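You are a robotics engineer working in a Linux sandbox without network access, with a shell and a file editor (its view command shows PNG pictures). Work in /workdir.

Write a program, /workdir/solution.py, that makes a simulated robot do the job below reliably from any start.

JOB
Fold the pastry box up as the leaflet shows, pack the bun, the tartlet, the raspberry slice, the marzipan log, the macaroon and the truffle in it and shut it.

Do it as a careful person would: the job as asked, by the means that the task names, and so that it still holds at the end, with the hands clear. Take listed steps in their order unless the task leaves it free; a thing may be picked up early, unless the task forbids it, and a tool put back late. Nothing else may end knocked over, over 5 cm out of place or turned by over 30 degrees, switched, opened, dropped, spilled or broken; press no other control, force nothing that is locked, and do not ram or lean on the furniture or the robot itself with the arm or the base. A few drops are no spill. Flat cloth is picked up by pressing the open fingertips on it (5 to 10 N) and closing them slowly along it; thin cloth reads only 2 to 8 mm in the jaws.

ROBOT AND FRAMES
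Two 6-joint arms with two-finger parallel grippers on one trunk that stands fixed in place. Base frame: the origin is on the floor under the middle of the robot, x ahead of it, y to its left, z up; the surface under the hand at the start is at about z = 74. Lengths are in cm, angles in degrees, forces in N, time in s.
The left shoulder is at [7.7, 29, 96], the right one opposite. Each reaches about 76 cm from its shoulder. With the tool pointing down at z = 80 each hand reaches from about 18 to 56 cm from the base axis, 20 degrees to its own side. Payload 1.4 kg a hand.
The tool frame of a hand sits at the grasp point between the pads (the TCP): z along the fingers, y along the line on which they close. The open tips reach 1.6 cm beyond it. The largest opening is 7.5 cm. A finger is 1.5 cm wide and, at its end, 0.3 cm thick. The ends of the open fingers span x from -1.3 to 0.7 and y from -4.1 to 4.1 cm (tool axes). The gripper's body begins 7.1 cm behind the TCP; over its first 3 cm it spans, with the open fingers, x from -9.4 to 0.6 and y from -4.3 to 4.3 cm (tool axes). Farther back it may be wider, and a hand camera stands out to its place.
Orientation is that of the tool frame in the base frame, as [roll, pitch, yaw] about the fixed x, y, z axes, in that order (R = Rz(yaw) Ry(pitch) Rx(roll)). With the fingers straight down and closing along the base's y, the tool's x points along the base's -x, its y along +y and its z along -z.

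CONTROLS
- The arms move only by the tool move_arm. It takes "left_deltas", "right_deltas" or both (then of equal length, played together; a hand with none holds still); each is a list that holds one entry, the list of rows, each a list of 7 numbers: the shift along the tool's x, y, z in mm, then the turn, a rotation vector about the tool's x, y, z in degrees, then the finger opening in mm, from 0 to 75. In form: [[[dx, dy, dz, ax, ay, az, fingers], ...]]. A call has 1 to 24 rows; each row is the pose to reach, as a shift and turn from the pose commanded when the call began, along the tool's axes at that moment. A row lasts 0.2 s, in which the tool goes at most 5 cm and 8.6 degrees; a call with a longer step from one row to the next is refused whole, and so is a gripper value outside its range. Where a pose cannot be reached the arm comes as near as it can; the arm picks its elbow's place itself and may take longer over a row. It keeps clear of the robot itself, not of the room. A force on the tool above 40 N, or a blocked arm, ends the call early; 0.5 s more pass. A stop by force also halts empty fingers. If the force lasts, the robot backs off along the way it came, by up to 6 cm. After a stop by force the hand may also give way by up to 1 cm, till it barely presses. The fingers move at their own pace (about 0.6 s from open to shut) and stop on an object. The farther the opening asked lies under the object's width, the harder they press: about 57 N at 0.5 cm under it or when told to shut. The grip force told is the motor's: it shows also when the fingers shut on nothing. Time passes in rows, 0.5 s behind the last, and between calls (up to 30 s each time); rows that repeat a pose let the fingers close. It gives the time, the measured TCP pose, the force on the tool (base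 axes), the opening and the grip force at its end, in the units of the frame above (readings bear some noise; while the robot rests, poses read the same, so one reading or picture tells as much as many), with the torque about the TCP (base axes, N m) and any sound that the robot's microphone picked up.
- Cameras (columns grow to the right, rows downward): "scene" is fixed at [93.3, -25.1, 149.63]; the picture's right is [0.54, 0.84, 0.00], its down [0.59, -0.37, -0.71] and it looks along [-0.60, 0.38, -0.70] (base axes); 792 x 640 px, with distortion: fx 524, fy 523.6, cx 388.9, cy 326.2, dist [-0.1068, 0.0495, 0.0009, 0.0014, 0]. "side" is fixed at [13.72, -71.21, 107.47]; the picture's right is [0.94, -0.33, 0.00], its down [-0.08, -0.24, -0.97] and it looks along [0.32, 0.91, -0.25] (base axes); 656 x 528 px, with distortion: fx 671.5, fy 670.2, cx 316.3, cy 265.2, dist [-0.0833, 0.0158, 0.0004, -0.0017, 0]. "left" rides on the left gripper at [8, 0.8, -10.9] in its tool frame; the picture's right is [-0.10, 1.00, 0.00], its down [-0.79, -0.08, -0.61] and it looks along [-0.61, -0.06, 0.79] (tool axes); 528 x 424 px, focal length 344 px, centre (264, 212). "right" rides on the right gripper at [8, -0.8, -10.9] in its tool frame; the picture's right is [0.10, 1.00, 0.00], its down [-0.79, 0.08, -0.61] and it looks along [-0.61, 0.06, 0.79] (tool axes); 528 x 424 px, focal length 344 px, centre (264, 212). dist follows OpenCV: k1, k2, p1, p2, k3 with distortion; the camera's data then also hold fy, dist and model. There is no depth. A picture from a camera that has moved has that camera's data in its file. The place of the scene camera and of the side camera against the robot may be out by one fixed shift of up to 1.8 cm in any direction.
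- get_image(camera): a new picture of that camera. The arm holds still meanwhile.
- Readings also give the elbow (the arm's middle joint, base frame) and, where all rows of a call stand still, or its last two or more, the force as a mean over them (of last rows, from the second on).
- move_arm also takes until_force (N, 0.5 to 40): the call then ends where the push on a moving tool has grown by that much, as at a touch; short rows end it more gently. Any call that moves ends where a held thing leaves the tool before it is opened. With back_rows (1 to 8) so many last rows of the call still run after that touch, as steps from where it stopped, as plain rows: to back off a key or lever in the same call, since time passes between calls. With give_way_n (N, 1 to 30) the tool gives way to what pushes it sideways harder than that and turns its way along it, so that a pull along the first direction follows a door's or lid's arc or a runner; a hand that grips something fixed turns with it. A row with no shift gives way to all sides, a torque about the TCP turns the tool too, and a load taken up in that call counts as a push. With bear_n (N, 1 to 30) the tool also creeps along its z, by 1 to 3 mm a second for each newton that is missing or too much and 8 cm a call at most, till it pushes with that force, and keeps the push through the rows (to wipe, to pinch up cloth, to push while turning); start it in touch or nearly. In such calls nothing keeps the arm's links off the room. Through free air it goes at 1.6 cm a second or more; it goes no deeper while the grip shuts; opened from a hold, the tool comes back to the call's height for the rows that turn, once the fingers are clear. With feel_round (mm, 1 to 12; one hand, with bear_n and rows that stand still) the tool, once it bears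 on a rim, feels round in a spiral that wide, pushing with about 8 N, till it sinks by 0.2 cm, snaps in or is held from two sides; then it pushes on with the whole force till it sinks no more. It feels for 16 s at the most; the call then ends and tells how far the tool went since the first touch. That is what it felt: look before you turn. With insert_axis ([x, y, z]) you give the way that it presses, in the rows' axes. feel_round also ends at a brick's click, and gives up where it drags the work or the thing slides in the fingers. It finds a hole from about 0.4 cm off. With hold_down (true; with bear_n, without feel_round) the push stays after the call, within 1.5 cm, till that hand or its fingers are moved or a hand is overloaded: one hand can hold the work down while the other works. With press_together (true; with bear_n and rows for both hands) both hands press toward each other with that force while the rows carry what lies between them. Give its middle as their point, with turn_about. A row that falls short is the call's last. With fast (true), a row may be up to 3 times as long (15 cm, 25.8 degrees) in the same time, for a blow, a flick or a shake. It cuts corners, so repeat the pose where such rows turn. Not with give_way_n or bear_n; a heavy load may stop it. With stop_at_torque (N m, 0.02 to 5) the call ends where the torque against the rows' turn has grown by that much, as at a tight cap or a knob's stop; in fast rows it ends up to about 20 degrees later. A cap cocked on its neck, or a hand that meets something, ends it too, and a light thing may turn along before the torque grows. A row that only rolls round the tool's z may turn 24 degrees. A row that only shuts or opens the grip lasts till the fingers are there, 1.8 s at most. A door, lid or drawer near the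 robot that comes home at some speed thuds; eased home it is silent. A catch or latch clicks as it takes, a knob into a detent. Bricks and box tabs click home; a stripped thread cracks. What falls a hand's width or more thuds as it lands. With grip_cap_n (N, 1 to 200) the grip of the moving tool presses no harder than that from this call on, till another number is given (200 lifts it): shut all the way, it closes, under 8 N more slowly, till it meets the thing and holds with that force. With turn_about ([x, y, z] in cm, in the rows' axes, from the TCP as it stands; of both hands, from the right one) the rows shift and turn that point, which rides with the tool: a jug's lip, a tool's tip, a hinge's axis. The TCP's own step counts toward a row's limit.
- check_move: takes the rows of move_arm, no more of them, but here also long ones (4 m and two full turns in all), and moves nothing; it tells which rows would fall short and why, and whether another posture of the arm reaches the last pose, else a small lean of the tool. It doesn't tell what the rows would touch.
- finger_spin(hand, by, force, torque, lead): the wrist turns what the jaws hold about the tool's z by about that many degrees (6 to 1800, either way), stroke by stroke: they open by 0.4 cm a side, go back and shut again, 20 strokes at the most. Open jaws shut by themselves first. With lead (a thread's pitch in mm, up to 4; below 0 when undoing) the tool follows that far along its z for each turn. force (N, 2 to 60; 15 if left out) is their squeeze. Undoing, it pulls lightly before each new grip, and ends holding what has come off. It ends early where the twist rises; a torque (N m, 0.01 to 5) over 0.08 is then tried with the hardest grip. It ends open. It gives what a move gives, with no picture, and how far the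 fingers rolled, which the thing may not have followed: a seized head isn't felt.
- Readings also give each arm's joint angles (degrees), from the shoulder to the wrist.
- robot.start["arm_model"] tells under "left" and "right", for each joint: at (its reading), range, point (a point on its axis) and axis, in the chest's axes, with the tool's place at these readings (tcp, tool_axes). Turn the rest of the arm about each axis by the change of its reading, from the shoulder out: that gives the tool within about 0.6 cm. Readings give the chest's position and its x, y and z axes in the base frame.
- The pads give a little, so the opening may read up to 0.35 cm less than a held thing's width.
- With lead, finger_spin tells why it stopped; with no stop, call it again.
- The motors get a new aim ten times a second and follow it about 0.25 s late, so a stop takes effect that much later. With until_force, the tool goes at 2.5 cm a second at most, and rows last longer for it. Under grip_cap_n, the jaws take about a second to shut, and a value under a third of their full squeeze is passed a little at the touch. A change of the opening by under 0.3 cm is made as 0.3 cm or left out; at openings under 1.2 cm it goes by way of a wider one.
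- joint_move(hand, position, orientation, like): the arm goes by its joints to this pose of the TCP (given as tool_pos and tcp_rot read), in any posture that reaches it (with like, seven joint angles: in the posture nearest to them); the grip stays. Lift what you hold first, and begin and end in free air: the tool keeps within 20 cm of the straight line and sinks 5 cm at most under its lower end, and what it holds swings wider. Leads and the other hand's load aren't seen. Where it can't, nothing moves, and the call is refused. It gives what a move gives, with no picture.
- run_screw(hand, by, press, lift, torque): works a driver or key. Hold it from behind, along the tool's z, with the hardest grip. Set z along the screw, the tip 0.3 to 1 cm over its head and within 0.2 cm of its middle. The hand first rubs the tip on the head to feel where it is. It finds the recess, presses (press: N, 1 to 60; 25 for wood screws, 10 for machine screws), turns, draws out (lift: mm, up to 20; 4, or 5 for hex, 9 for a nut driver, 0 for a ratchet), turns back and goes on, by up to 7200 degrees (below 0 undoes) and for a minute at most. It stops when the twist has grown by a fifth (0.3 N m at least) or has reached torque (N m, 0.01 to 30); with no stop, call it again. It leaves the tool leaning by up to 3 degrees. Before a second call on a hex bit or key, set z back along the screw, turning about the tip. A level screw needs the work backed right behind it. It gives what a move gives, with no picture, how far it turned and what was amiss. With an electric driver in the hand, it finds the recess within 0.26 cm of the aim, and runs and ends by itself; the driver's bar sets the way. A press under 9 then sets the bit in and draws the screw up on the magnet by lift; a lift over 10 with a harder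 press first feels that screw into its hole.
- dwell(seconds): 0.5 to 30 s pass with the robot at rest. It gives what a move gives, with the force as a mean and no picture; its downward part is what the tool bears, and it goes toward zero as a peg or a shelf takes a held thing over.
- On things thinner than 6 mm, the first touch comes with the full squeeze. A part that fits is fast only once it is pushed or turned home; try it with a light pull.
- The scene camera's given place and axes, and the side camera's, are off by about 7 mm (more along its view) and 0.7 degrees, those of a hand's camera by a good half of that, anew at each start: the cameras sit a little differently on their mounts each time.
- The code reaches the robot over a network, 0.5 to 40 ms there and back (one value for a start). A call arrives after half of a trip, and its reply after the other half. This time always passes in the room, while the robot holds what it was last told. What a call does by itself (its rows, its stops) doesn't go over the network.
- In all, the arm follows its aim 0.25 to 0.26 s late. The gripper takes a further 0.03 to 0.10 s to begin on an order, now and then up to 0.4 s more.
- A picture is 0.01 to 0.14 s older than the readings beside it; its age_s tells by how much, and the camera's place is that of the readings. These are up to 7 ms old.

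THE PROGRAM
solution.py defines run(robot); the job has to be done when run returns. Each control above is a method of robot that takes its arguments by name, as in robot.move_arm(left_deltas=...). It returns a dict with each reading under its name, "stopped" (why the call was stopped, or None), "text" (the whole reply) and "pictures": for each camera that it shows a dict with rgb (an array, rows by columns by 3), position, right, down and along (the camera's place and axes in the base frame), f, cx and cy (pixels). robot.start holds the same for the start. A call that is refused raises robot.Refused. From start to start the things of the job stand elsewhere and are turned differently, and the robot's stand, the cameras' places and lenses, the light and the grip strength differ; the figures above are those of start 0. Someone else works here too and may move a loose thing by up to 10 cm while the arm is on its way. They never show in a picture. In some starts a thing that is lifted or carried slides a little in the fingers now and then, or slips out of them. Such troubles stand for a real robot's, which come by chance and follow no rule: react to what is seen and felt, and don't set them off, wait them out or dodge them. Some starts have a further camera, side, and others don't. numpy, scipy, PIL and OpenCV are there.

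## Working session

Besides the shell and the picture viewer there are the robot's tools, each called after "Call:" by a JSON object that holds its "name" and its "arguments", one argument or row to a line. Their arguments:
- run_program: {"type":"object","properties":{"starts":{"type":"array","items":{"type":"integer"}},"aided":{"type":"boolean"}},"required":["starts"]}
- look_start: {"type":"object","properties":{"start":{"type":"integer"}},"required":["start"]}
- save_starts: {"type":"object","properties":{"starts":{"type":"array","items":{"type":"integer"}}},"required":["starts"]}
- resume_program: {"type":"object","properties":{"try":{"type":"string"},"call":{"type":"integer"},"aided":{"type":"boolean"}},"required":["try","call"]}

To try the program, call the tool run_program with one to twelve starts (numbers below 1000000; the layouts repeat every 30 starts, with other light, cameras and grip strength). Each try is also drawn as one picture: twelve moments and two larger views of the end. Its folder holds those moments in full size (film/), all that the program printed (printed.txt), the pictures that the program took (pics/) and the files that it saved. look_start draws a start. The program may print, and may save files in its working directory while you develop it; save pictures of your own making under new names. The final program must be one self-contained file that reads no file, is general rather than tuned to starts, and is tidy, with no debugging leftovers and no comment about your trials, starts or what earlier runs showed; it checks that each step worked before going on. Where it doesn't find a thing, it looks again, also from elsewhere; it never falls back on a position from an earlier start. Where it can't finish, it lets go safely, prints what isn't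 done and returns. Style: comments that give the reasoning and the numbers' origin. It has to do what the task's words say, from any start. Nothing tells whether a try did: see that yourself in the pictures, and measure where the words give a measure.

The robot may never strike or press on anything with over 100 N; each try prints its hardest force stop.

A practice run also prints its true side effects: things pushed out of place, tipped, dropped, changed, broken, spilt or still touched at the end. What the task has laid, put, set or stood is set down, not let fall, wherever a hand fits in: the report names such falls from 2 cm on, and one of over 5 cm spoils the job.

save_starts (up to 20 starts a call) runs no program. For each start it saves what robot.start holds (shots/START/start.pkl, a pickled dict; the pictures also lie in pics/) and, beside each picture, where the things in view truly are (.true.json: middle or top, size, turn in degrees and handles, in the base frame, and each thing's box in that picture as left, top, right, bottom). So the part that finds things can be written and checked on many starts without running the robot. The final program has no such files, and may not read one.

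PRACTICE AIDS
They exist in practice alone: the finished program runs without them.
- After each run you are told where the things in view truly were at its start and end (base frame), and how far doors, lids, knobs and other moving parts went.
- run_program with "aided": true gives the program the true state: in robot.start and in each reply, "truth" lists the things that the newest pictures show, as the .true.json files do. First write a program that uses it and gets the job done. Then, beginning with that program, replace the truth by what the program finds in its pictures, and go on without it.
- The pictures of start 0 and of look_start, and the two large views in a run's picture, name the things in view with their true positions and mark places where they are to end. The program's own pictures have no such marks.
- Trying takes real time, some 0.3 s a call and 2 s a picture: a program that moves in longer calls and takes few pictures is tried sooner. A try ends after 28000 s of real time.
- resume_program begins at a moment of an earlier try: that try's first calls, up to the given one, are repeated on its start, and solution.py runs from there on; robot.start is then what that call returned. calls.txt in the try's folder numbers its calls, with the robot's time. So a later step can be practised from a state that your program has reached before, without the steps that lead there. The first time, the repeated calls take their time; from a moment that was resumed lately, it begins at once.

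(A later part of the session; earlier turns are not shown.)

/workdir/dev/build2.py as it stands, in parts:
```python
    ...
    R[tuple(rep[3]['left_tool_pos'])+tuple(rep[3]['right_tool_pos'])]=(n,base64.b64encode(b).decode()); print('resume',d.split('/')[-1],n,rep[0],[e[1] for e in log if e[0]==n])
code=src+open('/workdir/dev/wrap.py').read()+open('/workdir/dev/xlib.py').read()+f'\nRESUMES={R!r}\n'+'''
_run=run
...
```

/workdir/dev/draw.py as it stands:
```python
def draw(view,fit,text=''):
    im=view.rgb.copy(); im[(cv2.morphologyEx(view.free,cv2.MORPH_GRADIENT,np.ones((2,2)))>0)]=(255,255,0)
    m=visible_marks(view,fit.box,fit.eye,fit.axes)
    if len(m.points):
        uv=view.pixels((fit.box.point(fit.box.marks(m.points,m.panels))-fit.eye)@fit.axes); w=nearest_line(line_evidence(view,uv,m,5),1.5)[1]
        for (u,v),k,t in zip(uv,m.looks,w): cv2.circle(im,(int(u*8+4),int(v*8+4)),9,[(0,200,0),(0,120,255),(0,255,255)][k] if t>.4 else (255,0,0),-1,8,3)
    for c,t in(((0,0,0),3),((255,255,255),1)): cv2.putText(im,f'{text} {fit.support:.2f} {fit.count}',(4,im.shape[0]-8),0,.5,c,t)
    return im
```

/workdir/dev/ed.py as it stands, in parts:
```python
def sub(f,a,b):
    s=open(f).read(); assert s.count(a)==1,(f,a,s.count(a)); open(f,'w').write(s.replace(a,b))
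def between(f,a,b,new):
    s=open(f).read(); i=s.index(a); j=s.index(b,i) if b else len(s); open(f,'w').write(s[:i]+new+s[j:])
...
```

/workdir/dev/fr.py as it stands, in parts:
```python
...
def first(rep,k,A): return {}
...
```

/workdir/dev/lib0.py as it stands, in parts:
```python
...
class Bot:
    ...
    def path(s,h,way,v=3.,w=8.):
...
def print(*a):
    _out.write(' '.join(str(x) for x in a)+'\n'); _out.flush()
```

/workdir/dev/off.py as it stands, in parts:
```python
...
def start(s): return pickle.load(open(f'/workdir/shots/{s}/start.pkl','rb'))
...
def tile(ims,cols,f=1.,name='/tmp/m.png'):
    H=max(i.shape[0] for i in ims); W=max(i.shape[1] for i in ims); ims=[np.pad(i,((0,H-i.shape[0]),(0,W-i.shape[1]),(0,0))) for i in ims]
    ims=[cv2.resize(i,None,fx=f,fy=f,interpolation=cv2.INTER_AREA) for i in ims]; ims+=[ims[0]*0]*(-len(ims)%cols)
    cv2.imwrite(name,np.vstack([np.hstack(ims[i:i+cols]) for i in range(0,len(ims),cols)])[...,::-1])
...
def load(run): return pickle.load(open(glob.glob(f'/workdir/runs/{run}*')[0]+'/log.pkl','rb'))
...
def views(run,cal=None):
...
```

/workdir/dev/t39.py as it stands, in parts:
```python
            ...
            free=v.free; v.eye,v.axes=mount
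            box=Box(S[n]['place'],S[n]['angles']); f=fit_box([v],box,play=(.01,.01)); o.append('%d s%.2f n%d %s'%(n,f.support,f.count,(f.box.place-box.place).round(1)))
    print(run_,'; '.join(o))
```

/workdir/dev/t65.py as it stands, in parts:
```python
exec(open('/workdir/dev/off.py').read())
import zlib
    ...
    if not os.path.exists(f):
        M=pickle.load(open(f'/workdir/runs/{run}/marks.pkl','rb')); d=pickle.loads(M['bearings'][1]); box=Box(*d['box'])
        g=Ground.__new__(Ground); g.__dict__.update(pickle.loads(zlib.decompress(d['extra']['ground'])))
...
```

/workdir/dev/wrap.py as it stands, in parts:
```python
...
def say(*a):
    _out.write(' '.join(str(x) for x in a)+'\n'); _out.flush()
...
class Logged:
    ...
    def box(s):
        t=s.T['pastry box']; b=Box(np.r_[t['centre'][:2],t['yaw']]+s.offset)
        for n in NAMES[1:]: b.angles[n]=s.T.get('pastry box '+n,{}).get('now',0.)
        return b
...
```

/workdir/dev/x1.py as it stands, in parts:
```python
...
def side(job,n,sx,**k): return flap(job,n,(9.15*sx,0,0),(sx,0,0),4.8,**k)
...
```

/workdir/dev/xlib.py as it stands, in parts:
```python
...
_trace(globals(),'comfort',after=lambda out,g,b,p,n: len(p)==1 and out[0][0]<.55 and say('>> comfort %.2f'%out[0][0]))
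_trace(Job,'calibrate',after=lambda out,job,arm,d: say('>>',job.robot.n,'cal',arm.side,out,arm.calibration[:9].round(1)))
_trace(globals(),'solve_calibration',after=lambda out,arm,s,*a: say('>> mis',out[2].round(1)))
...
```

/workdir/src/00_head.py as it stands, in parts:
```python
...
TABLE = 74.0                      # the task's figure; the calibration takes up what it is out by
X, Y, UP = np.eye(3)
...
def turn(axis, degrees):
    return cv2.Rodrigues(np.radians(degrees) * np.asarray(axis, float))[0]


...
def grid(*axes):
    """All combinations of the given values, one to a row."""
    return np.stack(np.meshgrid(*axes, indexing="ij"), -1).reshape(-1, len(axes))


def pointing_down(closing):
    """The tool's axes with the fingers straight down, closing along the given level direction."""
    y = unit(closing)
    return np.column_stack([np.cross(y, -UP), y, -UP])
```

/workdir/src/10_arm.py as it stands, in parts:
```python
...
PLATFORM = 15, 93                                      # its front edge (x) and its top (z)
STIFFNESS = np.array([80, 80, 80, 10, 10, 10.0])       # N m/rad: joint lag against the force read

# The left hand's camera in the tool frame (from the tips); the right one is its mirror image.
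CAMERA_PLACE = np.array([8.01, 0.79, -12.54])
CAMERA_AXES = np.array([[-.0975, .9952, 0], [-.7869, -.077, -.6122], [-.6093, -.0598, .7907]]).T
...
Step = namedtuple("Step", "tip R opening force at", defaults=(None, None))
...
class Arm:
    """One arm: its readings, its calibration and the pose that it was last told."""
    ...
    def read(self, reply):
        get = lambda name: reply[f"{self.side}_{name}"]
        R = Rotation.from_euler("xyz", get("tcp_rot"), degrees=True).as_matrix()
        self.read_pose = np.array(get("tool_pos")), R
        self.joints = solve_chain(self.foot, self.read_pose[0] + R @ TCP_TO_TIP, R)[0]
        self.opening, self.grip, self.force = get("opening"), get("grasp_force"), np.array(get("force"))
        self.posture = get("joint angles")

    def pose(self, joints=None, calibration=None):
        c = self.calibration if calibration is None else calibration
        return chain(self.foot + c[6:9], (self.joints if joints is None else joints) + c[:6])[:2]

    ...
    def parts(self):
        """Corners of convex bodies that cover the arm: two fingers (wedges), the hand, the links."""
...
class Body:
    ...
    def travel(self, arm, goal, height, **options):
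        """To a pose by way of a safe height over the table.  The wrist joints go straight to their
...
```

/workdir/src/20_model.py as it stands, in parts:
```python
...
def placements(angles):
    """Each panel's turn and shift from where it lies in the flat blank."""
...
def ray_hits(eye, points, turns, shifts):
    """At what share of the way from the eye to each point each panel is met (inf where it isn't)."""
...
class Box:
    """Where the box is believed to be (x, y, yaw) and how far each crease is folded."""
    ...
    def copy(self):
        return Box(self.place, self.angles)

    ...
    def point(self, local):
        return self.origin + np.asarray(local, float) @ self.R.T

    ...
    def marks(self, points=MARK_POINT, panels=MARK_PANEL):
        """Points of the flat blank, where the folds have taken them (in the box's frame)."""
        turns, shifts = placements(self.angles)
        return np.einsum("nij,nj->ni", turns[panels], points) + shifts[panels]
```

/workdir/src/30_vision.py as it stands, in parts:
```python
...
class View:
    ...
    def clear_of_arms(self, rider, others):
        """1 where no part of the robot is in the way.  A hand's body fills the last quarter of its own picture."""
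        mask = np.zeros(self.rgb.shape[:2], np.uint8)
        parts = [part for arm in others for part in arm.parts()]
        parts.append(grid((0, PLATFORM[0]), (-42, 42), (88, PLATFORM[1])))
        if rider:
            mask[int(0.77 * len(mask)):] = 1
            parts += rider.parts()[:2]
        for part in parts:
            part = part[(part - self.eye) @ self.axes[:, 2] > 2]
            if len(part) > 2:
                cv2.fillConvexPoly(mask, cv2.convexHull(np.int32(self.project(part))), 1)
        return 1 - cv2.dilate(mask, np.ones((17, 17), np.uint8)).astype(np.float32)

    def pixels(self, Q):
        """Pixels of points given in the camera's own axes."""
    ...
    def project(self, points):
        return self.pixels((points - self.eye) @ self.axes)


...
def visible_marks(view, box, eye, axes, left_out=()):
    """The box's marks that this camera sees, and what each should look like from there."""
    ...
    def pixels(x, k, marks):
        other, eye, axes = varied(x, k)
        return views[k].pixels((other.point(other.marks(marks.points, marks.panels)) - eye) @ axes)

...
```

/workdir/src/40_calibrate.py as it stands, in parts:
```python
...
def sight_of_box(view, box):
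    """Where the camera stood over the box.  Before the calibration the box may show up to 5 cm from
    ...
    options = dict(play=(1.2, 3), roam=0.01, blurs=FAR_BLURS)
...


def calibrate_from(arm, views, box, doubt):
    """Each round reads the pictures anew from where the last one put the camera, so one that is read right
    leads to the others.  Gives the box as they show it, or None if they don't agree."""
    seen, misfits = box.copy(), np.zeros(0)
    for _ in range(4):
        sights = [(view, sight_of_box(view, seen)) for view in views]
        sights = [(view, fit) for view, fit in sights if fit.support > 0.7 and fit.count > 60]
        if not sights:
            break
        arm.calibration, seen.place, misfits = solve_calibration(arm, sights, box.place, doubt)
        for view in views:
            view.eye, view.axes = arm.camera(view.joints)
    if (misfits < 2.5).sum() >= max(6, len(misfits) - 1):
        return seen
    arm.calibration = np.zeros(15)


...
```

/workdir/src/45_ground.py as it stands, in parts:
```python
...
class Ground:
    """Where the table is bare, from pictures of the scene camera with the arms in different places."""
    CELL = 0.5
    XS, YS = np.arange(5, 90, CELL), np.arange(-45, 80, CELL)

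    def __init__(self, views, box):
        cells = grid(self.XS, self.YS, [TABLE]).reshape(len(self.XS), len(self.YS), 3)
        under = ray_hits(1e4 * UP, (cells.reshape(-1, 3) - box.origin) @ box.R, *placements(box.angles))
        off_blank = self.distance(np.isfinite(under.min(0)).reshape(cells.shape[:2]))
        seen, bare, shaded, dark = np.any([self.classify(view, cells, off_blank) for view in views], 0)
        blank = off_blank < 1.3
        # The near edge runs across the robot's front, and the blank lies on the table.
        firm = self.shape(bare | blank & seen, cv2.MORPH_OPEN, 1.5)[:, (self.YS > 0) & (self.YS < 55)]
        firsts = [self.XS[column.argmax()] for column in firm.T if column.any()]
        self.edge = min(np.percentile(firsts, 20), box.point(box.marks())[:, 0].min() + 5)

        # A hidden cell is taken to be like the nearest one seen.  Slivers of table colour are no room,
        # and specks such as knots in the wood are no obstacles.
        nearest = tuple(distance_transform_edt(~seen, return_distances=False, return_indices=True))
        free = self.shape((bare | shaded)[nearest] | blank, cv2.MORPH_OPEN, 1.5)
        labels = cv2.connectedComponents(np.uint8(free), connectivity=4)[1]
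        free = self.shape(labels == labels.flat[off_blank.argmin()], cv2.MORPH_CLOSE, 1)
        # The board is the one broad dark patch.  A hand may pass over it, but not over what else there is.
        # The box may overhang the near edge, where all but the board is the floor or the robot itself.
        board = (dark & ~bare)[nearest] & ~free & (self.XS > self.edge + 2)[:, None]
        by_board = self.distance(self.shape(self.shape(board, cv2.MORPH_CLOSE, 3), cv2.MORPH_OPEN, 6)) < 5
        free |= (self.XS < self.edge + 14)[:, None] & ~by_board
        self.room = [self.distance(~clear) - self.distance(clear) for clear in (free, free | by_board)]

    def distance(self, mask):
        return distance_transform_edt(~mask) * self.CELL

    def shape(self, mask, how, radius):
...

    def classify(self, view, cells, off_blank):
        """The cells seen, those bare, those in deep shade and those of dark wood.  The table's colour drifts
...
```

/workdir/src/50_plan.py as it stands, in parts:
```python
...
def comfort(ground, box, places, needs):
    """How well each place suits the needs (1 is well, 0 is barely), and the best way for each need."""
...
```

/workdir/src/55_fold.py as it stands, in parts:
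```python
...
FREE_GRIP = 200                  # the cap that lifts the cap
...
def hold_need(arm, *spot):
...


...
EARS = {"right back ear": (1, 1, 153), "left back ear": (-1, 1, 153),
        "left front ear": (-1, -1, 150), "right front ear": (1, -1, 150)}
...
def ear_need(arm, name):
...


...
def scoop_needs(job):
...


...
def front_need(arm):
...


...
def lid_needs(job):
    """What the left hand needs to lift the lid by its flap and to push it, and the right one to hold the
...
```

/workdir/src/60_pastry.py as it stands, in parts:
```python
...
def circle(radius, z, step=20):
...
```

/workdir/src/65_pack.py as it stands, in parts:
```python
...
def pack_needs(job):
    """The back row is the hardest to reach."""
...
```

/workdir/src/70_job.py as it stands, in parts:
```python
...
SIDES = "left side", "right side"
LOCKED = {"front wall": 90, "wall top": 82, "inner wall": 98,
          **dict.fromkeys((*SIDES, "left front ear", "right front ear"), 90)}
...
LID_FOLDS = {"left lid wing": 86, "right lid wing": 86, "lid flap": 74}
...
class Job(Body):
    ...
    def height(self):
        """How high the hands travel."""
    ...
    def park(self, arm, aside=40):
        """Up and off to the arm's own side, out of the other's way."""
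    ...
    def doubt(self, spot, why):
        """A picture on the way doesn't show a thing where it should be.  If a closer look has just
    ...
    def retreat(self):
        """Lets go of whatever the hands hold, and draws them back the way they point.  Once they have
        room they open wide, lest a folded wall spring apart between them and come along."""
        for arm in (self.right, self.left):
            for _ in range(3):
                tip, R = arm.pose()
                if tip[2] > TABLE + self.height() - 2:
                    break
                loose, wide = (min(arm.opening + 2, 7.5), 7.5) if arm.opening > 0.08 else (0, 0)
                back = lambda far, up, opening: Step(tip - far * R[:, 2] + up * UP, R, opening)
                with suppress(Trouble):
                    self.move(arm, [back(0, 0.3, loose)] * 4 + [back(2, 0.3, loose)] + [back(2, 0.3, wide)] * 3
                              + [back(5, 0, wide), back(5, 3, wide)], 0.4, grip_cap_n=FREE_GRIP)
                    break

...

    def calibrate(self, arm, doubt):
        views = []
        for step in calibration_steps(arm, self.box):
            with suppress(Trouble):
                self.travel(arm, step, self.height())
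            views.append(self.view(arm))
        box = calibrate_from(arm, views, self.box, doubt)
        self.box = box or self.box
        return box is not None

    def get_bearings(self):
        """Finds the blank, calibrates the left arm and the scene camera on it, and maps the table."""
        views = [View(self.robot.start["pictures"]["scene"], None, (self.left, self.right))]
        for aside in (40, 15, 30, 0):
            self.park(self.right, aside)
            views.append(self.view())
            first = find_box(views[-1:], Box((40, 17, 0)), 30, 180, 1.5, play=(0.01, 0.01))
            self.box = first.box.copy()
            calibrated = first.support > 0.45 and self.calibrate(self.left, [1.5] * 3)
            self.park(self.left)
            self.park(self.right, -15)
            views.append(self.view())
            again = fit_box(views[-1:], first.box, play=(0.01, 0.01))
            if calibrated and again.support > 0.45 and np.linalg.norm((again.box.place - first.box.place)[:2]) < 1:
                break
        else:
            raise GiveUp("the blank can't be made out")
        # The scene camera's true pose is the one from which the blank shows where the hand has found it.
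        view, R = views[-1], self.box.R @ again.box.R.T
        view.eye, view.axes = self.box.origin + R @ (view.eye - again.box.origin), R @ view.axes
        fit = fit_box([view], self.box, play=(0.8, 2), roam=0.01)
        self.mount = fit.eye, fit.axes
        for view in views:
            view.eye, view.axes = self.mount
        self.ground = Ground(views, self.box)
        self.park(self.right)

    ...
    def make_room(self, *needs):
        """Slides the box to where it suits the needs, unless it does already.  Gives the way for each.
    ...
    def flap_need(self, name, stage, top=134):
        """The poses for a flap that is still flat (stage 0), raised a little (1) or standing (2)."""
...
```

```bash
cd /workdir; python dev/sum.py 099 2036; grep -l "plan_slide" dev/t*.py; cat dev/ed.py; grep -n "Ground\|ground" dev/xlib.py dev/wrap.py | cut -c1-200
```

```text
#### 099_start2036 
 [bearings 25] 25:pinch →lS=18; 45:overfold →lS=57; 59:slide(39,30,13) →; 71:pinch →rS=17; 91:pinch →rS=23; 112:overfold →rS=56; 126:overfold →rS=81; 140:slide(39,30,21) →; 153:overfold →lS=82; 
 [sides 167] 167:slide(38,28,1) →; !cal right! →; !cal right! →; 
 [rcal 249] →rFE=96/88,rBE=91,lFE=87,lBE=91; 
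 [ears 298] 298:slide(36,29,-2) →rFE=96/88; 313:scoop →T=44,rFE=96/88; 338:overfold →T=64,rFE=96/88; 
 [hook 352] 352:slide(36,22,-2) →rFE=96/88; 369:lift →F=25,T=60/54,I=-1,rFE=96/88; 388:raise →F=46,T=53,I=-0,rFE=96/88; 408:lock click →F=94,T=81,I=95; 
 [front 442] 442:slide(38,22,-7) →; 454:pinch →lW=19/25; 474:overfold →lW=55; 487:overfold →lW=77; 501:flatten →lW=90; 515:pinch →rW=19; 535:overfold →rW=56; 550:overfold →rW=83; 565:flatten →rW=91; 
 [wings 579] 579:pinch →LF=19; 598:overfold →LF=56; 611:overfold →LF=79; 
 [flap 624] 624:slide(35,17,2) →; 643:lift →B=20,L=-2; 664:raise →B=46,L=5; 
 [back 682] 696 bun ; pick  o4.4; 713 bun in ; 715 tar ; pick  o4.8; 731 tar in ; 733 ras ; pick  o2.9; 749 ras in ; 751 mar ; pick  o2.5; 766 mar in ; 768 mac ; pick  o3.6; 787 mac ?; 789 tru ; pick  o3.1; 804 tru in ; 
 [pack 806] 806:shut →B=91,L=87/92,LF=79/88; 
 [shut 834] END 834 None
def sub(f,a,b):
    s=open(f).read(); assert s.count(a)==1,(f,a,s.count(a)); open(f,'w').write(s.replace(a,b))
def between(f,a,b,new):
    s=open(f).read(); i=s.index(a); j=s.index(b,i) if b else len(s); open(f,'w').write(s[:i]+new+s[j:])
H,A,M,V,C,G,P,F,K,J=['/workdir/src/'+n+'.py' for n in '00_head 10_arm 20_model 30_vision 40_calibrate 45_ground 50_plan 55_fold 60_pastry 70_job'.split()]
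dev/xlib.py:36:    say('>> bearings',job.box.place,r.offset,'edge',job.ground.edge)
dev/wrap.py:45:        s.marks[name]=(s.n,pickle.dumps(dict(T=s.T,offset=s.offset,arms=[{k:getattr(a,k) for k in('calibration','aim','aim_opening','sure')} for a in(j.left,j.right)],box=(j.box.place,j
dev/wrap.py:51:        job.box=Box(*d['box']); job.mount=d['extra']['mount']; job.ground=Ground.__new__(Ground); job.ground.__dict__.update(pickle.loads(zlib.decompress(d['extra']['ground'])))
```

```bash
cd /workdir; grep ">> mis\|cal " runs/099_start2036/out.txt; cat > /tmp/v.py <<'E'
exec(open('/workdir/dev/off.py').read())
ims=[]
for run,a,b,cal in (('099_start2036',180,202,249),('099_start2027',170,191,242)):
  for n,c,v,tb,arm in views(run,cal):
    if n>b: break
    if n>=a and c=='right':
        M=pickle.load(open(f'/workdir/runs/{run}/marks.pkl','rb')); d=pickle.loads(M['rcal'][1]); box=Box(*d['box'])
        fit=sight_of_box(v,box); im=v.rgb.copy()
        m=visible_marks(v,fit.box,fit.eye,fit.axes); uv=v.pixels((fit.box.point(fit.box.marks(m.points,m.panels))-fit.eye)@fit.axes)
        for p in uv: cv2.circle(im,tuple(np.int32(p)),1,(255,0,0),-1)
        cv2.putText(im,'%d s%.2f n%d'%(n,fit.support,fit.count),(5,20),0,.7,(255,255,0),2); ims.append(im)
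tile(ims,5,.62)
E
python /tmp/v.py
```

```text
>> mis [0.6 0.6 0.4 0.8 0.7 0.6 0.9 0.5 0.3]
>> mis [0.6 0.6 0.4 0.8 0.7 0.7 0.9 0.4 0.3]
>> mis [0.6 0.6 0.4 0.8 0.7 0.7 0.9 0.4 0.3]
>> mis [0.6 0.6 0.4 0.8 0.7 0.7 0.9 0.4 0.3]
>> 21 cal left True [ 0.1 -0.3  0.8 -0.6  1.  -2.2  0.4  0.7  0.1]
>> mis [0.7 0.5 0.6 6.9 1.  0.7 0.7 1.1 4.8]
>> mis [0.7 0.5 0.6 7.1 1.  0.7 0.7 1.1 4.8]
>> mis [0.7 0.5 0.6 7.1 1.  0.7 0.7 1.1 4.8]
>> mis [0.7 0.5 0.6 7.1 1.  0.7 0.7 1.1 4.8]
>> 197 cal right False [0. 0. 0. 0. 0. 0. 0. 0. 0.]
>> mis [1.1 0.7 1.1 6.5 1.3 0.4 0.5 1.1 1.1]
>> mis [1.  0.8 4.1 6.4 1.4 0.4 0.6 1.  0.9]
>> mis [1.  0.8 4.8 6.4 1.4 0.4 0.6 1.  0.9]
>> mis [1.  0.8 4.8 6.4 1.4 0.4 0.6 1.  0.9]
>> 223 cal right False [0. 0. 0. 0. 0. 0. 0. 0. 0.]
>> mis [0.7 0.7 7.2 1.  0.7 0.4 0.6 0.5 1.1]
>> mis [0.7 0.7 7.2 1.  0.7 0.4 0.6 0.5 1.1]
>> mis [0.7 0.7 7.2 1.  0.7 0.4 0.6 0.5 1.1]
>> mis [0.7 0.7 7.2 1.  0.7 0.4 0.6 0.5 1.1]
>> 249 cal right True [-0.6  0.3 -0.1 -1.8  1.9  1.  -0.6  0.6  0. ]
== MARK rcal 249
```

View /tmp/m.png

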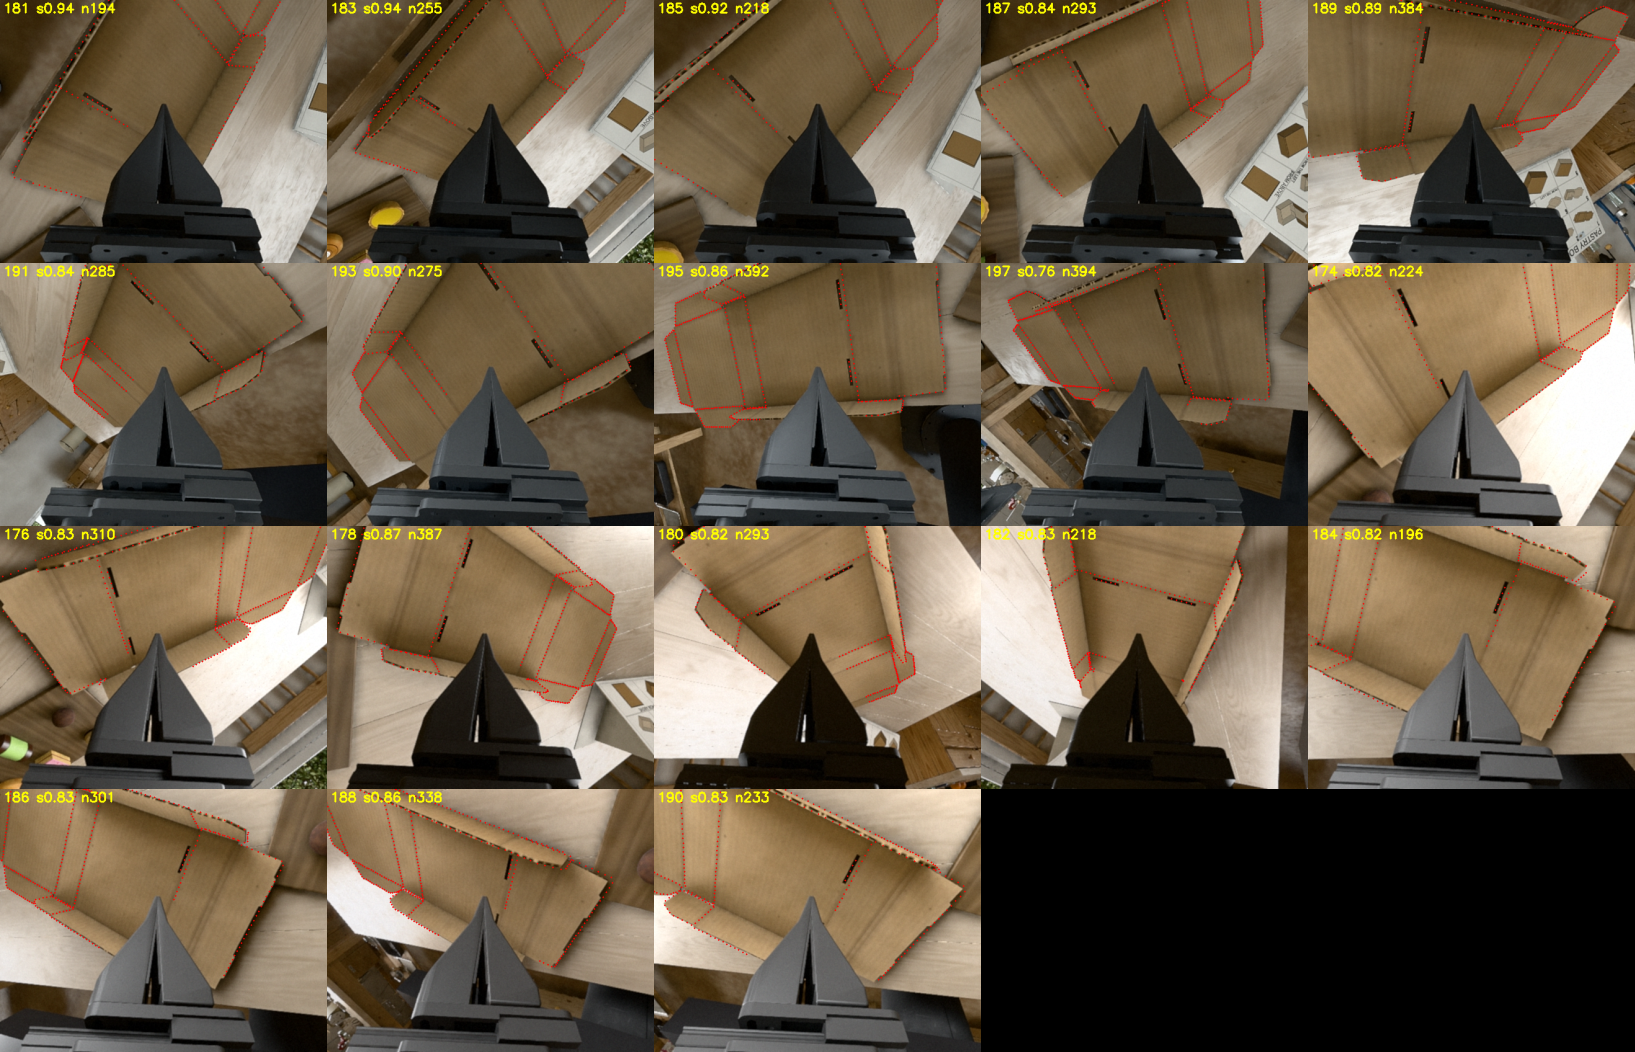

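```bash
cd /workdir; cat > /tmp/e.py <<'E'
exec(open('/workdir/dev/ed.py').read())
sub(G,'''    """Where the table is bare, from pictures of the scene camera with the arms in different places."""''',
'''    """Where the table is bare, from pictures of the scene camera with the arms in different places."""''')
between(G,'    def __init__(self, views, box):','        # A hidden cell is taken','''    def __init__(self, views, hand_views, box):
        cells = grid(self.XS, self.YS, [TABLE]).reshape(len(self.XS), len(self.YS), 3)
        under = ray_hits(1e4 * UP, (cells.reshape(-1, 3) - box.origin) @ box.R, *placements(box.angles))
        off_blank = self.distance(np.isfinite(under.min(0)).reshape(cells.shape[:2]))
        maps, blank = [self.classify(view, cells, off_blank) for view in views + hand_views], off_blank < 1.3
        seen, bare, shaded, dark = np.any(maps[:len(views)], 0)
        self.edge = self.near_edge(maps, blank, box.point(box.marks())[:, 0].min())

''')
sub(G,'''    def distance(self, mask):''','''    def near_edge(self, maps, blank, blank_begins):
        """The near edge runs across the robot's front, and the blank overhangs it by 5 cm at most.  The robot
        may hide it from the scene camera, so the hand's pictures have a vote as well: each for the
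        places where 2 cm of table follow on 2 cm of something else."""
        votes, xs = 0, self.XS[:-5] + 1
        for seen, bare, *_ in maps:
            table = cv2.blur(np.float32(seen * np.where(bare | blank, 1, -1)), (1, 4))
            votes += ((table[5:] > 0.9) & (table[:-5] < -0.9))[:, (self.YS > -10) & (self.YS < 60)].sum(1)
        votes = votes * (xs < blank_begins + 5)
        return xs[votes.argmax()] if votes.max() > 20 else blank_begins

    def distance(self, mask):''')
sub(J,'''    def calibrate(self, arm, doubt):
        views = []''','''    def calibrate(self, arm, doubt, outliers=1):
        """Gives the pictures that it took, if all but the outliers agree."""
        views = []''')
sub(J,'''        box = calibrate_from(arm, views, self.box, doubt)
        self.box = box or self.box
        return box is not None
''','''        box = calibrate_from(arm, views, self.box, doubt, outliers)
        self.box = box or self.box
        return views if box else []
''')
sub(J,'''        for aside in (40, 15, 30, 0):''','''        for aside, outliers in ((40, 1), (15, 2), (30, 2), (0, 3)):''')
sub(J,'''            calibrated = first.support > 0.45 and self.calibrate(self.left, [1.5] * 3)''','''            hand_views = self.calibrate(self.left, [1.5] * 3, outliers) if first.support > 0.45 else []''')
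sub(J,'''if calibrated and again''','''if hand_views and again''')
sub(J,'''Ground(views, self.box)''','''Ground(views, hand_views, self.box)''')
sub(J,'''    def calibrate(self, arm, doubt, outliers=1):''','''    def calibrate(self, arm, doubt, outliers):''')
sub(J,'''        for _ in range(3):
            self.park(self.left)
            if self.calibrate(self.right, [0.01] * 3):''','''        for outliers in (1, 2, 3, 3):
            self.park(self.left)
            if self.calibrate(self.right, [0.01] * 3, outliers):''')
sub(C,'def calibrate_from(arm, views, box, doubt):','def calibrate_from(arm, views, box, doubt, outliers):')
sub(C,'max(6, len(misfits) - 1)','max(6, len(misfits) - outliers)')
sub('/workdir/dev/xlib.py',"after=lambda out,job,arm,d: say('>>',job.robot.n,'cal',arm.side,out,","after=lambda out,job,arm,*d: say('>>',job.robot.n,'cal',arm.side,bool(out),")
E
python /tmp/e.py
cat > dev/t66.py <<'E'
# offline: the planner's way through all stages, on logged maps with the present Ground code
exec(open('/workdir/dev/off.py').read())
import zlib
class Fake(Job):
    def __init__(s,g,box,cal):
        st=start(0); s.left,s.right=Arm('left',st),Arm('right',st); s.left.calibration=cal; s.ground,s.box=g,box; s.out=''
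    def slide(s,h,a,path): s.box.place=path[-1]; s.out+='>%.0f,%.0f,%.0f '%tuple(path[-1])
    def look(s,*a): pass
    def need(s,tag,*needs):
        s.make_room(*needs); w=comfort(s.ground,s.box,s.box.place[None],needs)[0][0]; s.out+='%s%s '%(tag,'' if w>.5 else '[%.1f]'%w)
def ground(run):
    f=f'/tmp/gv_{run}.pkl'
    if not os.path.exists(f):
        M=pickle.load(open(f'/workdir/runs/{run}/marks.pkl','rb')); d=pickle.loads(M['bearings'][1]); vs,hs=[],[]
        for n,c,v,tb,arm in views(run,M['bearings'][0]-1):
            if n>M['bearings'][0]: break
            if c=='scene': v.eye,v.axes=d['extra']['mount']; vs.append(v)
            else: hs.append(v)
        g=Ground(vs,hs,Box(*d['box'])); pickle.dump((g.__dict__,d['box'],d['arms'][0]['calibration']),open(f,'wb'))
    gd,b,cal=pickle.load(open(f,'rb')); g=Ground.__new__(Ground); g.__dict__.update(gd); return g,Box(*b),cal
if __name__=='__main__':
  for run in sys.argv[1:]:
    j=Fake(*ground(run)); A=j.box.angles; t=time.time()
    ease=lambda name: comfort(j.ground,j.box,j.box.place[None],[j.flap_need(name,0,95)])[0][0]
    a,b=sorted(SIDES,key=ease,reverse=True)
    j.need('S1',j.flap_need(a,0,93)); j.box.angles[a]=58
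    j.need('S2',j.flap_need(b,0)); j.box.angles[b]=82
    j.need('S1',j.flap_need(a,1)); j.box.angles[a]=82
    j.need('E',hold_need(j.right,-16.5,-45),*(ear_need(j.left,n) for n in EARS)); j.box.angles.update(dict.fromkeys(EARS,89))
    j.need('H',*scoop_needs(j)); j.box.angles['wall top']=45
    j.need('T',j.flap_need('wall top',1)); j.box.angles['wall top']=63
    j.need('F',hold_need(j.left,2,28),front_need(j.right)); j.box.angles.update(LOCKED)
    for n,least in LID_FOLDS.items(): j.need(n[0]+n[-4],j.flap_need(n,0,min(least/.62+12,134))); j.box.angles[n]=least
    j.need('B',*lid_needs(j),*pack_needs(j))
    print(int(run.split('start')[1])%30,run[4:],'e%.0f'%j.ground.edge,j.out,flush=True)
E
(timeout 560 python dev/t66.py 099_start2027 099_start2036 066_start3 082_start61 082_start64 > /tmp/o1 2>&1 &  timeout 560 python dev/t66.py 073_start58 081_start56 096_start2025 082_start65 096_start2023 > /tmp/o2 2>&1; wait); cat /tmp/o1 /tmp/o2
```

```text
17 start2027 e19 S1 S2 S1 >34,21,-36 E[-2.0] >55,18,-63 H >52,18,-66 T >35,20,-33 F[0.5] >39,14,-12 lw >35,14,-18 rw lf B 
26 start2036 e28 S1 >40,30,11 S2 >40,30,-19 S1 >39,29,-4 E H[0.3] T >38,22,-7 F lw rw lf >37,17,-4 B[0.5] 
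3 start3 e12 S1 S2 S1 >41,30,-5 E >38,30,-11 H T >36,23,1 F >39,22,-2 lw rw lf >33,18,1 B 
1 start61 e24 S1 >40,28,-11 S2 S1[0.3] E H T >37,23,4 F >39,22,-5 lw rw lf >34,17,-2 B 
4 start64 e24 S1 S2 S1 >37,27,0 E >35,26,-3 H T >36,22,0 F >39,22,-6 lw rw lf >34,17,-3 B 
28 start58 e28 S1 >39,22,10 S2 >39,23,22 S1 >38,23,1 E H T F >39,22,-2 lw rw[0.5] lf >38,14,-8 B 
26 start56 e28 S1 >39,28,11 S2 >39,29,20 S1 >37,27,2 E >37,28,-4 H T >37,22,-1 F >38,22,-4 lw rw lf >36,16,2 B 
15 start2025 e24 S1 S2 S1 >37,24,-3 E H T F[0.3] >38,23,-6 lw rw lf >34,17,-3 B 
5 start65 e24 S1[0.4] >38,21,13 S2 >38,20,25 S1 >37,22,-2 E H T F >38,22,-5 lw >37,22,1 rw lf >34,17,-2 B 
13 start2023 e22 S1 >40,23,10 S2 S1 >39,23,-5 E H T >37,22,1 F >39,22,-5 lw rw lf >34,17,-2 B 
```

```bash
cd /workdir; cat > /tmp/v.py <<'E'
exec(open('/workdir/dev/off.py').read())
ims=[]
for run in ('099_start2027','066_start3','099_start2032','096_start2017','081_start33','099_start2028'):
    M=pickle.load(open(f'/workdir/runs/{run}/marks.pkl','rb')); d=pickle.loads(M['bearings'][1])
    for n,c,v,tb,arm in views(run):
        if c=='scene':
            v.eye,v.axes=d['extra']['mount']; im=(v.rgb*(0.6+0.4*v.free[...,None])).astype(np.uint8)
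            if run.endswith('2027'):
                from scipy.optimize import least_squares
                r=least_squares(lambda p:v.project(np.r_[p,93.])-[170,550],[0,0]); print(r.x)
            for z in range(93,180,5):
                for x,y in ((0,0),):
                    p=np.array([x,y,z],float)
                    if (p-v.eye)@v.axes[:,2]>2: cv2.circle(im,tuple(np.int32(v.project(p))),3,(255,0,0),-1)
            ims.append(im); break
tile(ims,3,.65)
E
python /tmp/v.py
```

```text
[-7.12 -4.55]
```

View /tmp/m.png

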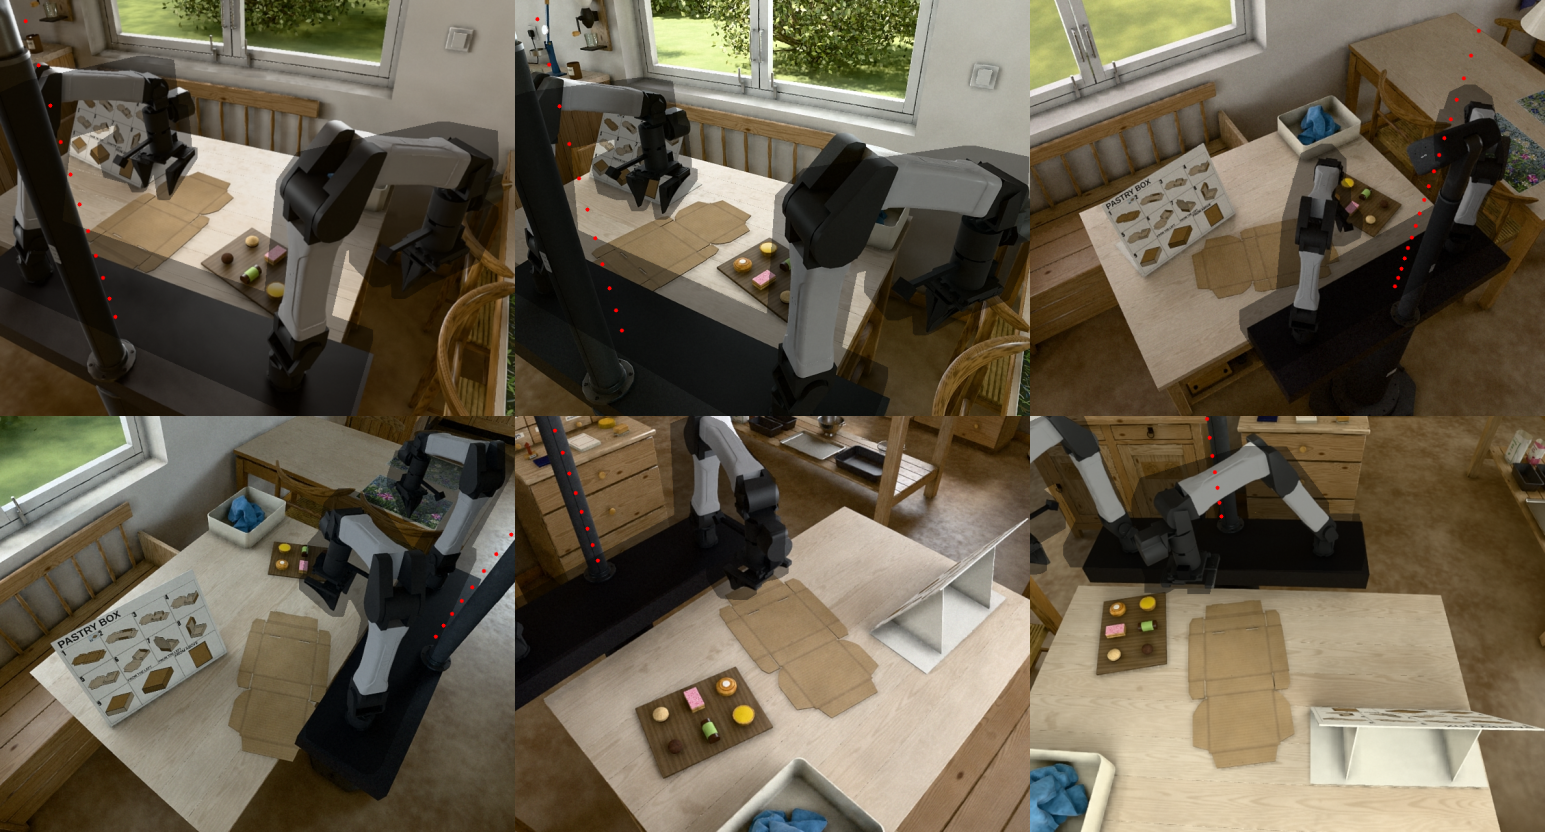

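```bash
cd /workdir; cat > /tmp/v.py <<'E'
exec(open('/workdir/dev/off.py').read())
from scipy.optimize import least_squares
vs=[]
for run in ('099_start2027','066_start3','099_start2032','096_start2017','081_start33','099_start2028'):
    M=pickle.load(open(f'/workdir/runs/{run}/marks.pkl','rb')); d=pickle.loads(M['bearings'][1])
    for n,c,v,tb,arm in views(run):
        if c=='scene': v.eye,v.axes=d['extra']['mount']; vs.append(v); break
uv=[(174,554),(143,582),(577,480),(669,375),(131,237),(308,168)]
r=least_squares(lambda p:np.concatenate([v.project(p)-q for v,q in zip(vs,uv)]),[0,0,90]); print(r.x,r.fun)
ims=[]
for v in vs:
    im=v.rgb.copy()
    for part in [grid((-8.5,-2.5),(-3,3),(z,z+10)) for z in range(88,150,10)]+[grid((-8,8),(-6,6),(148,158))]:
        part=part[(part-v.eye)@v.axes[:,2]>2]
        if len(part)>2: cv2.polylines(im,[cv2.convexHull(np.int32(v.project(part)))],True,(255,0,0),1)
    ims.append(im)
tile(ims,3,.65)
E
python /tmp/v.py
```

```text
[-4.64  0.33 85.34] [-8.85  2.13  4.8  -3.25 -8.3  -1.59  6.59  0.79 -3.57  6.15 -4.67  1.56]
```

View /tmp/m.png

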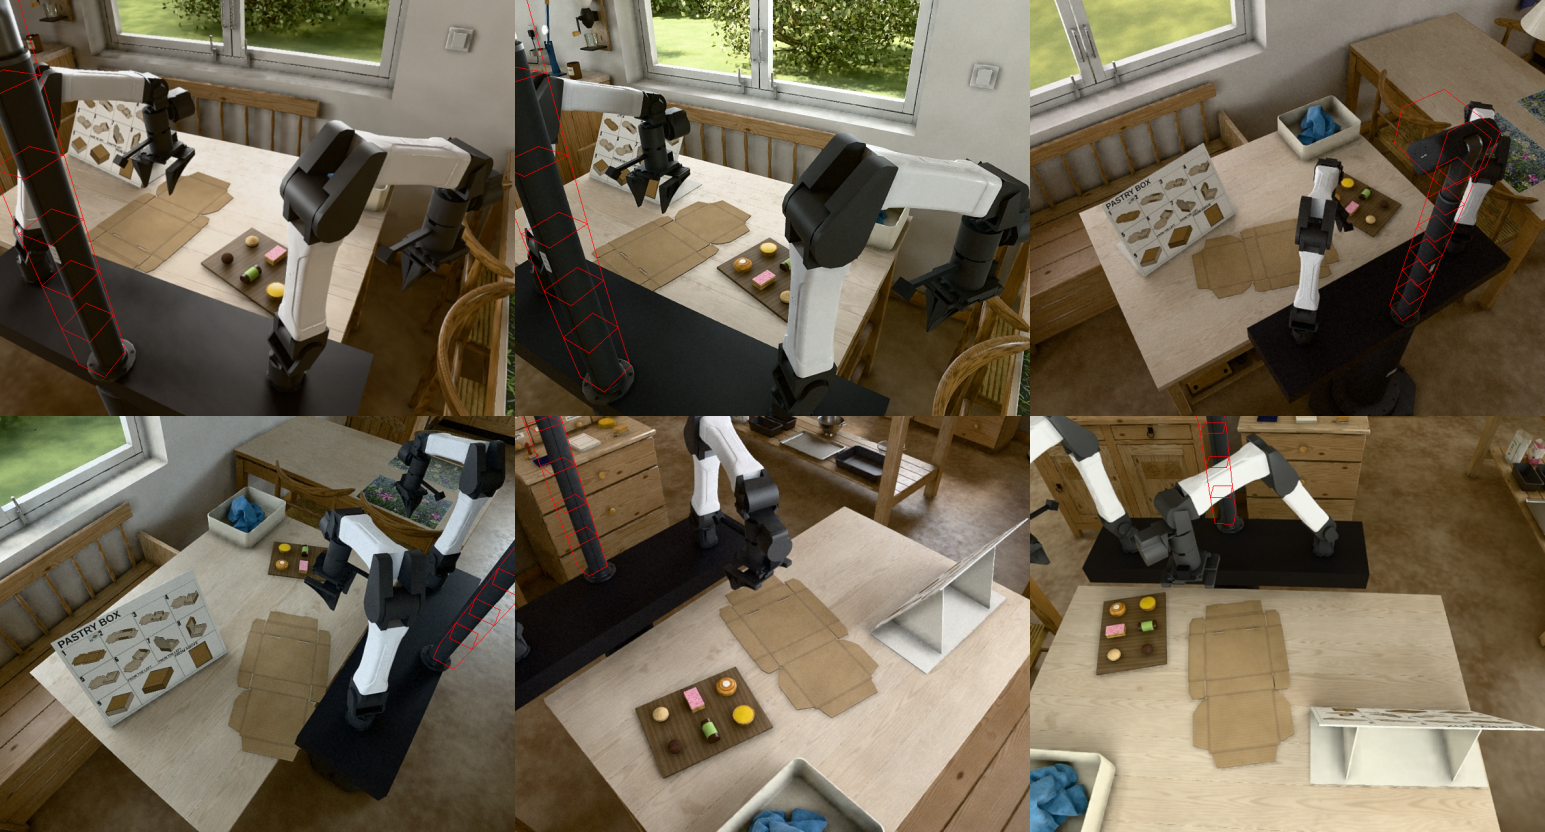

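```bash
cd /workdir; cat > /tmp/e.py <<'E'
exec(open('/workdir/dev/ed.py').read())
sub(A,'''STIFFNESS =''','''# Corners of blocks that cover the trunk in pictures: the platform, the post on it, and the post's head.
TRUNK = [grid((0, PLATFORM[0]), (-42, 42), (88, PLATFORM[1])), grid((-7.5, -1.5), (-3, 3), range(85, 156, 10)),
         grid((-4, 12), (-5, 5), (138, 152))]
STIFFNESS =''')
s=open(A).read()
i=s.index('# Corners of blocks'); j=s.index('STIFFNESS ='); blk=s[i:j]; s=s[:i]+s[j:]
k=s.index("\n# The left hand's camera in the tool frame"); s=s[:k]+'\n'+blk+s[k:]
open(A,'w').write(s)
sub(V,'''        parts = [part for arm in others for part in arm.parts()]
        parts.append(grid((0, PLATFORM[0]), (-42, 42), (88, PLATFORM[1])))
''','''        parts = TRUNK + [part for arm in others for part in arm.parts()]
''')
E
python /tmp/e.py; sed -n 1,25p src/10_arm.py; rm /tmp/gv_*; (timeout 560 python dev/t66.py 099_start2027 099_start2032  > /tmp/o1 2>&1 &  timeout 560 python dev/t66.py 066_start3 096_start2017 > /tmp/o2 2>&1; wait); cat /tmp/o1 /tmp/o2
```

```text
# ---------------------------------------------------------------------------------------- the arms

# Link sizes are those of the robot's arm model.  The arm is a turret, three parallel pitch joints
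# and a two-joint wrist; the fingertips lie 4.4 cm off the last joint's axis.
UPPER_ARM, FOREARM, WRIST_DROP = 26.4, np.array([24.5, 0, 6.0]), 7.4
WRIST_TO_TIP = np.array([4.4, 0, 18.23])
TCP_TO_TIP = np.array([0, 0, 1.6])
STRETCH = 51.3                                         # shoulder to pitch joint, just short of straight
RANGE = np.array([[-140, -88, -88, -178, -88, -118], [140, 118, 85, -4, 88, 118.0]])
PLATFORM = 15, 93                                      # its front edge (x) and its top (z)
STIFFNESS = np.array([80, 80, 80, 10, 10, 10.0])       # N m/rad: joint lag against the force read

# Corners of blocks that cover the trunk in pictures: the platform, the post on it, and the post's head.
TRUNK = [grid((0, PLATFORM[0]), (-42, 42), (88, PLATFORM[1])), grid((-7.5, -1.5), (-3, 3), range(85, 156, 10)),
         grid((-4, 12), (-5, 5), (138, 152))]

# The left hand's camera in the tool frame (from the tips); the right one is its mirror image.
CAMERA_PLACE = np.array([8.01, 0.79, -12.54])
CAMERA_AXES = np.array([[-.0975, .9952, 0], [-.7869, -.077, -.6122], [-.6093, -.0598, .7907]]).T

# What the calibration seeks, and how large each part is apt to be: six joint offsets, a shift of
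# the arm's foot, and a shift and a turn of the camera on its mount.
CALIBRATION_SPREAD = np.array([.5, .7, .7, 3, 2, 4, 1.5, 1.5, .8, .4, .4, .4, .4, .4, .4])

# A pose to reach with an opening in cm, and the force that the hand is to exert there, acting at a point.
17 start2027 e19 S1 S2 S1 >37,26,0 E >37,28,-3 H T >37,22,0 F >38,24,-6 lw >37,22,0 rw lf >35,16,-6 B 
22 start2032 e16 S1 >38,25,-11 S2 >39,24,13 S1 >37,23,1 E H T F >37,22,-5 lw rw lf >34,17,-2 B 
3 start3 e12 S1 S2 S1 >36,29,1 E H T >36,23,1 F >39,22,-2 lw rw lf >33,18,1 B 
7 start2017 e14 S1 >39,20,24 S2 >37,22,0 S1 E H T F >38,24,-6 lw >37,22,0 rw lf >35,17,-3 B 
```

```bash
cd /workdir; cat > /tmp/e.py <<'E'
exec(open('/workdir/dev/ed.py').read())
between(J,'    def park(self','    def doubt(self','''    def park(self, arm, aside=40):
        """Up and off to the arm's own side.  If the other arm bars the way, that one goes first."""
        def withdraw(arm, aside):
            out = turn(UP, aside if arm is self.left else -aside) @ X
            goal = Step(arm.foot + 24 * out, pointing_down(np.cross(UP, out)), 0)
            if np.linalg.norm(arm.pose()[0] - goal.tip) > 3:
                self.travel(arm, goal, self.height(), grip_cap_n=FREE_GRIP)

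        try:
            withdraw(arm, aside)
        except Trouble:
            with suppress(Trouble):
                withdraw(self.left if arm is self.right else self.right, 40)
            withdraw(arm, aside)

''')
E
python /tmp/e.py; cat dev/t34.py; cat dev/draw.py; grep -n ">>" runs/099_start2019/out.txt | sed -n '/384 slide/,/456 pinch/p' | cut -c1-160
```

```text
# all looks of some runs, replayed: misreads
exec(open('/workdir/dev/off.py').read())
SH={'front wall':'F','wall top':'T','inner wall':'I','back wall':'B','lid':'L','lid flap':'LF','right side':'rS','left side':'lS','right front ear':'rFE','left front ear':'lFE','right back ear':'rBE','left back ear':'lBE','right lid wing':'rW','left lid wing':'lW'}
def looks(run):
    txt=open(f'/workdir/runs/{run}/out.txt').read(); L={int(m[1]):m[0] for m in re.finditer(r'>> (\d+) look .*',txt)}
    S={e[0]:e[4] for e in load(run)}; prev=[]
    for n,c,v,b,arm in views(run):
        if c=='left':
            prev=prev[-1:]+[v]
            if n in L: yield n,list(prev),Box(S[n]['place'],S[n]['angles']),b,L[n]
if __name__=='__main__':
  run,n0,what=sys.argv[1],int(sys.argv[2]),sys.argv[3]
  for n,vs,b,t,line in looks(run):
    if n==n0:
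        print(line); G=FRONTS if what=='F' else LIDS if what=='B' else sweep([k for k in SH if SH[k]==what][0],112); names=list(G[-1])
        f=fit_box(vs,b,unknown=names); sc=[(score_box(vs,Box(f.box.place,{**b.angles,**g}),(),3),g) for g in G]
        if len(names)==1: print(' '.join('%d:%.0f'%(g[names[0]],s) for s,g in sc))
        else: print([(round(s),list(g.values())[:3]) for s,g in sorted(sc,key=lambda x:-x[0])[:12]])
        tb=Box(f.box.place,{**b.angles,**{k:t.angles[k] for k in names}}); print('truth',score_box(vs,tb,(),3),score_box(vs,tb,(),2),'read',score_box(vs,make_out(vs,b,[G]).box,(),2))
        ims=[]
        for v in vs:
            im=v.rgb.copy(); m=visible_marks(v,tb,v.eye,v.axes); u=v.project(tb.point(tb.marks(m.points,m.panels)))
            for p in u: cv2.circle(im,tuple(np.int32(p)),1,(0,255,255),-1)
            ims.append(im)
        tile(ims,2,1.4); break
def draw(view,fit,text=''):
    im=view.rgb.copy(); im[(cv2.morphologyEx(view.free,cv2.MORPH_GRADIENT,np.ones((2,2)))>0)]=(255,255,0)
    m=visible_marks(view,fit.box,fit.eye,fit.axes)
    if len(m.points):
        uv=view.pixels((fit.box.point(fit.box.marks(m.points,m.panels))-fit.eye)@fit.axes); w=nearest_line(line_evidence(view,uv,m,5),1.5)[1]
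        for (u,v),k,t in zip(uv,m.looks,w): cv2.circle(im,(int(u*8+4),int(v*8+4)),9,[(0,200,0),(0,120,255),(0,255,255)][k] if t>.4 else (255,0,0),-1,8,3)
    for c,t in(((0,0,0),3),((255,255,255),1)): cv2.putText(im,f'{text} {fit.support:.2f} {fit.count}',(4,im.shape[0]-8),0,.5,c,t)
    return im
378:>> 384 slide H9,0f1 [ 29.  11. -24.] 30
390:>> 398 look @29.6,11.5,-24 err 0.1,-0.1,-0.8 s0.86
391:>> 398 pinch_up H-9,22f1 4 0 0
409:>> 418 look @29.8,11.5,-24 err 0.2,0.0,-1.1 lW=19/24 s0.90
410:>> comfort 0.47
411:>> plan 1.28
412:>> 418 slide H9,0f1 [ 30.  10. -21.] 8
422:>> 430 look @30.0,9.6,-21 err 0.1,-0.1,-0.1 s0.86
423:>> 430 overfold H-9,22f1 4 19 141
435:>> 444 look @29.3,10.1,-21 err 0.2,0.1,-1.3 lW=100/58 s0.79
436:>> comfort 0.45
437:>> plan 1.80
438:>> 444 slide H9,0f1 [34. 22.  6.] 29
448:>> 456 look @34.6,21.8,4 err 0.1,0.1,-0.4 lW=100/58 s0.83
449:>> 456 pinch_up H9,22f-1 4 0 0
```

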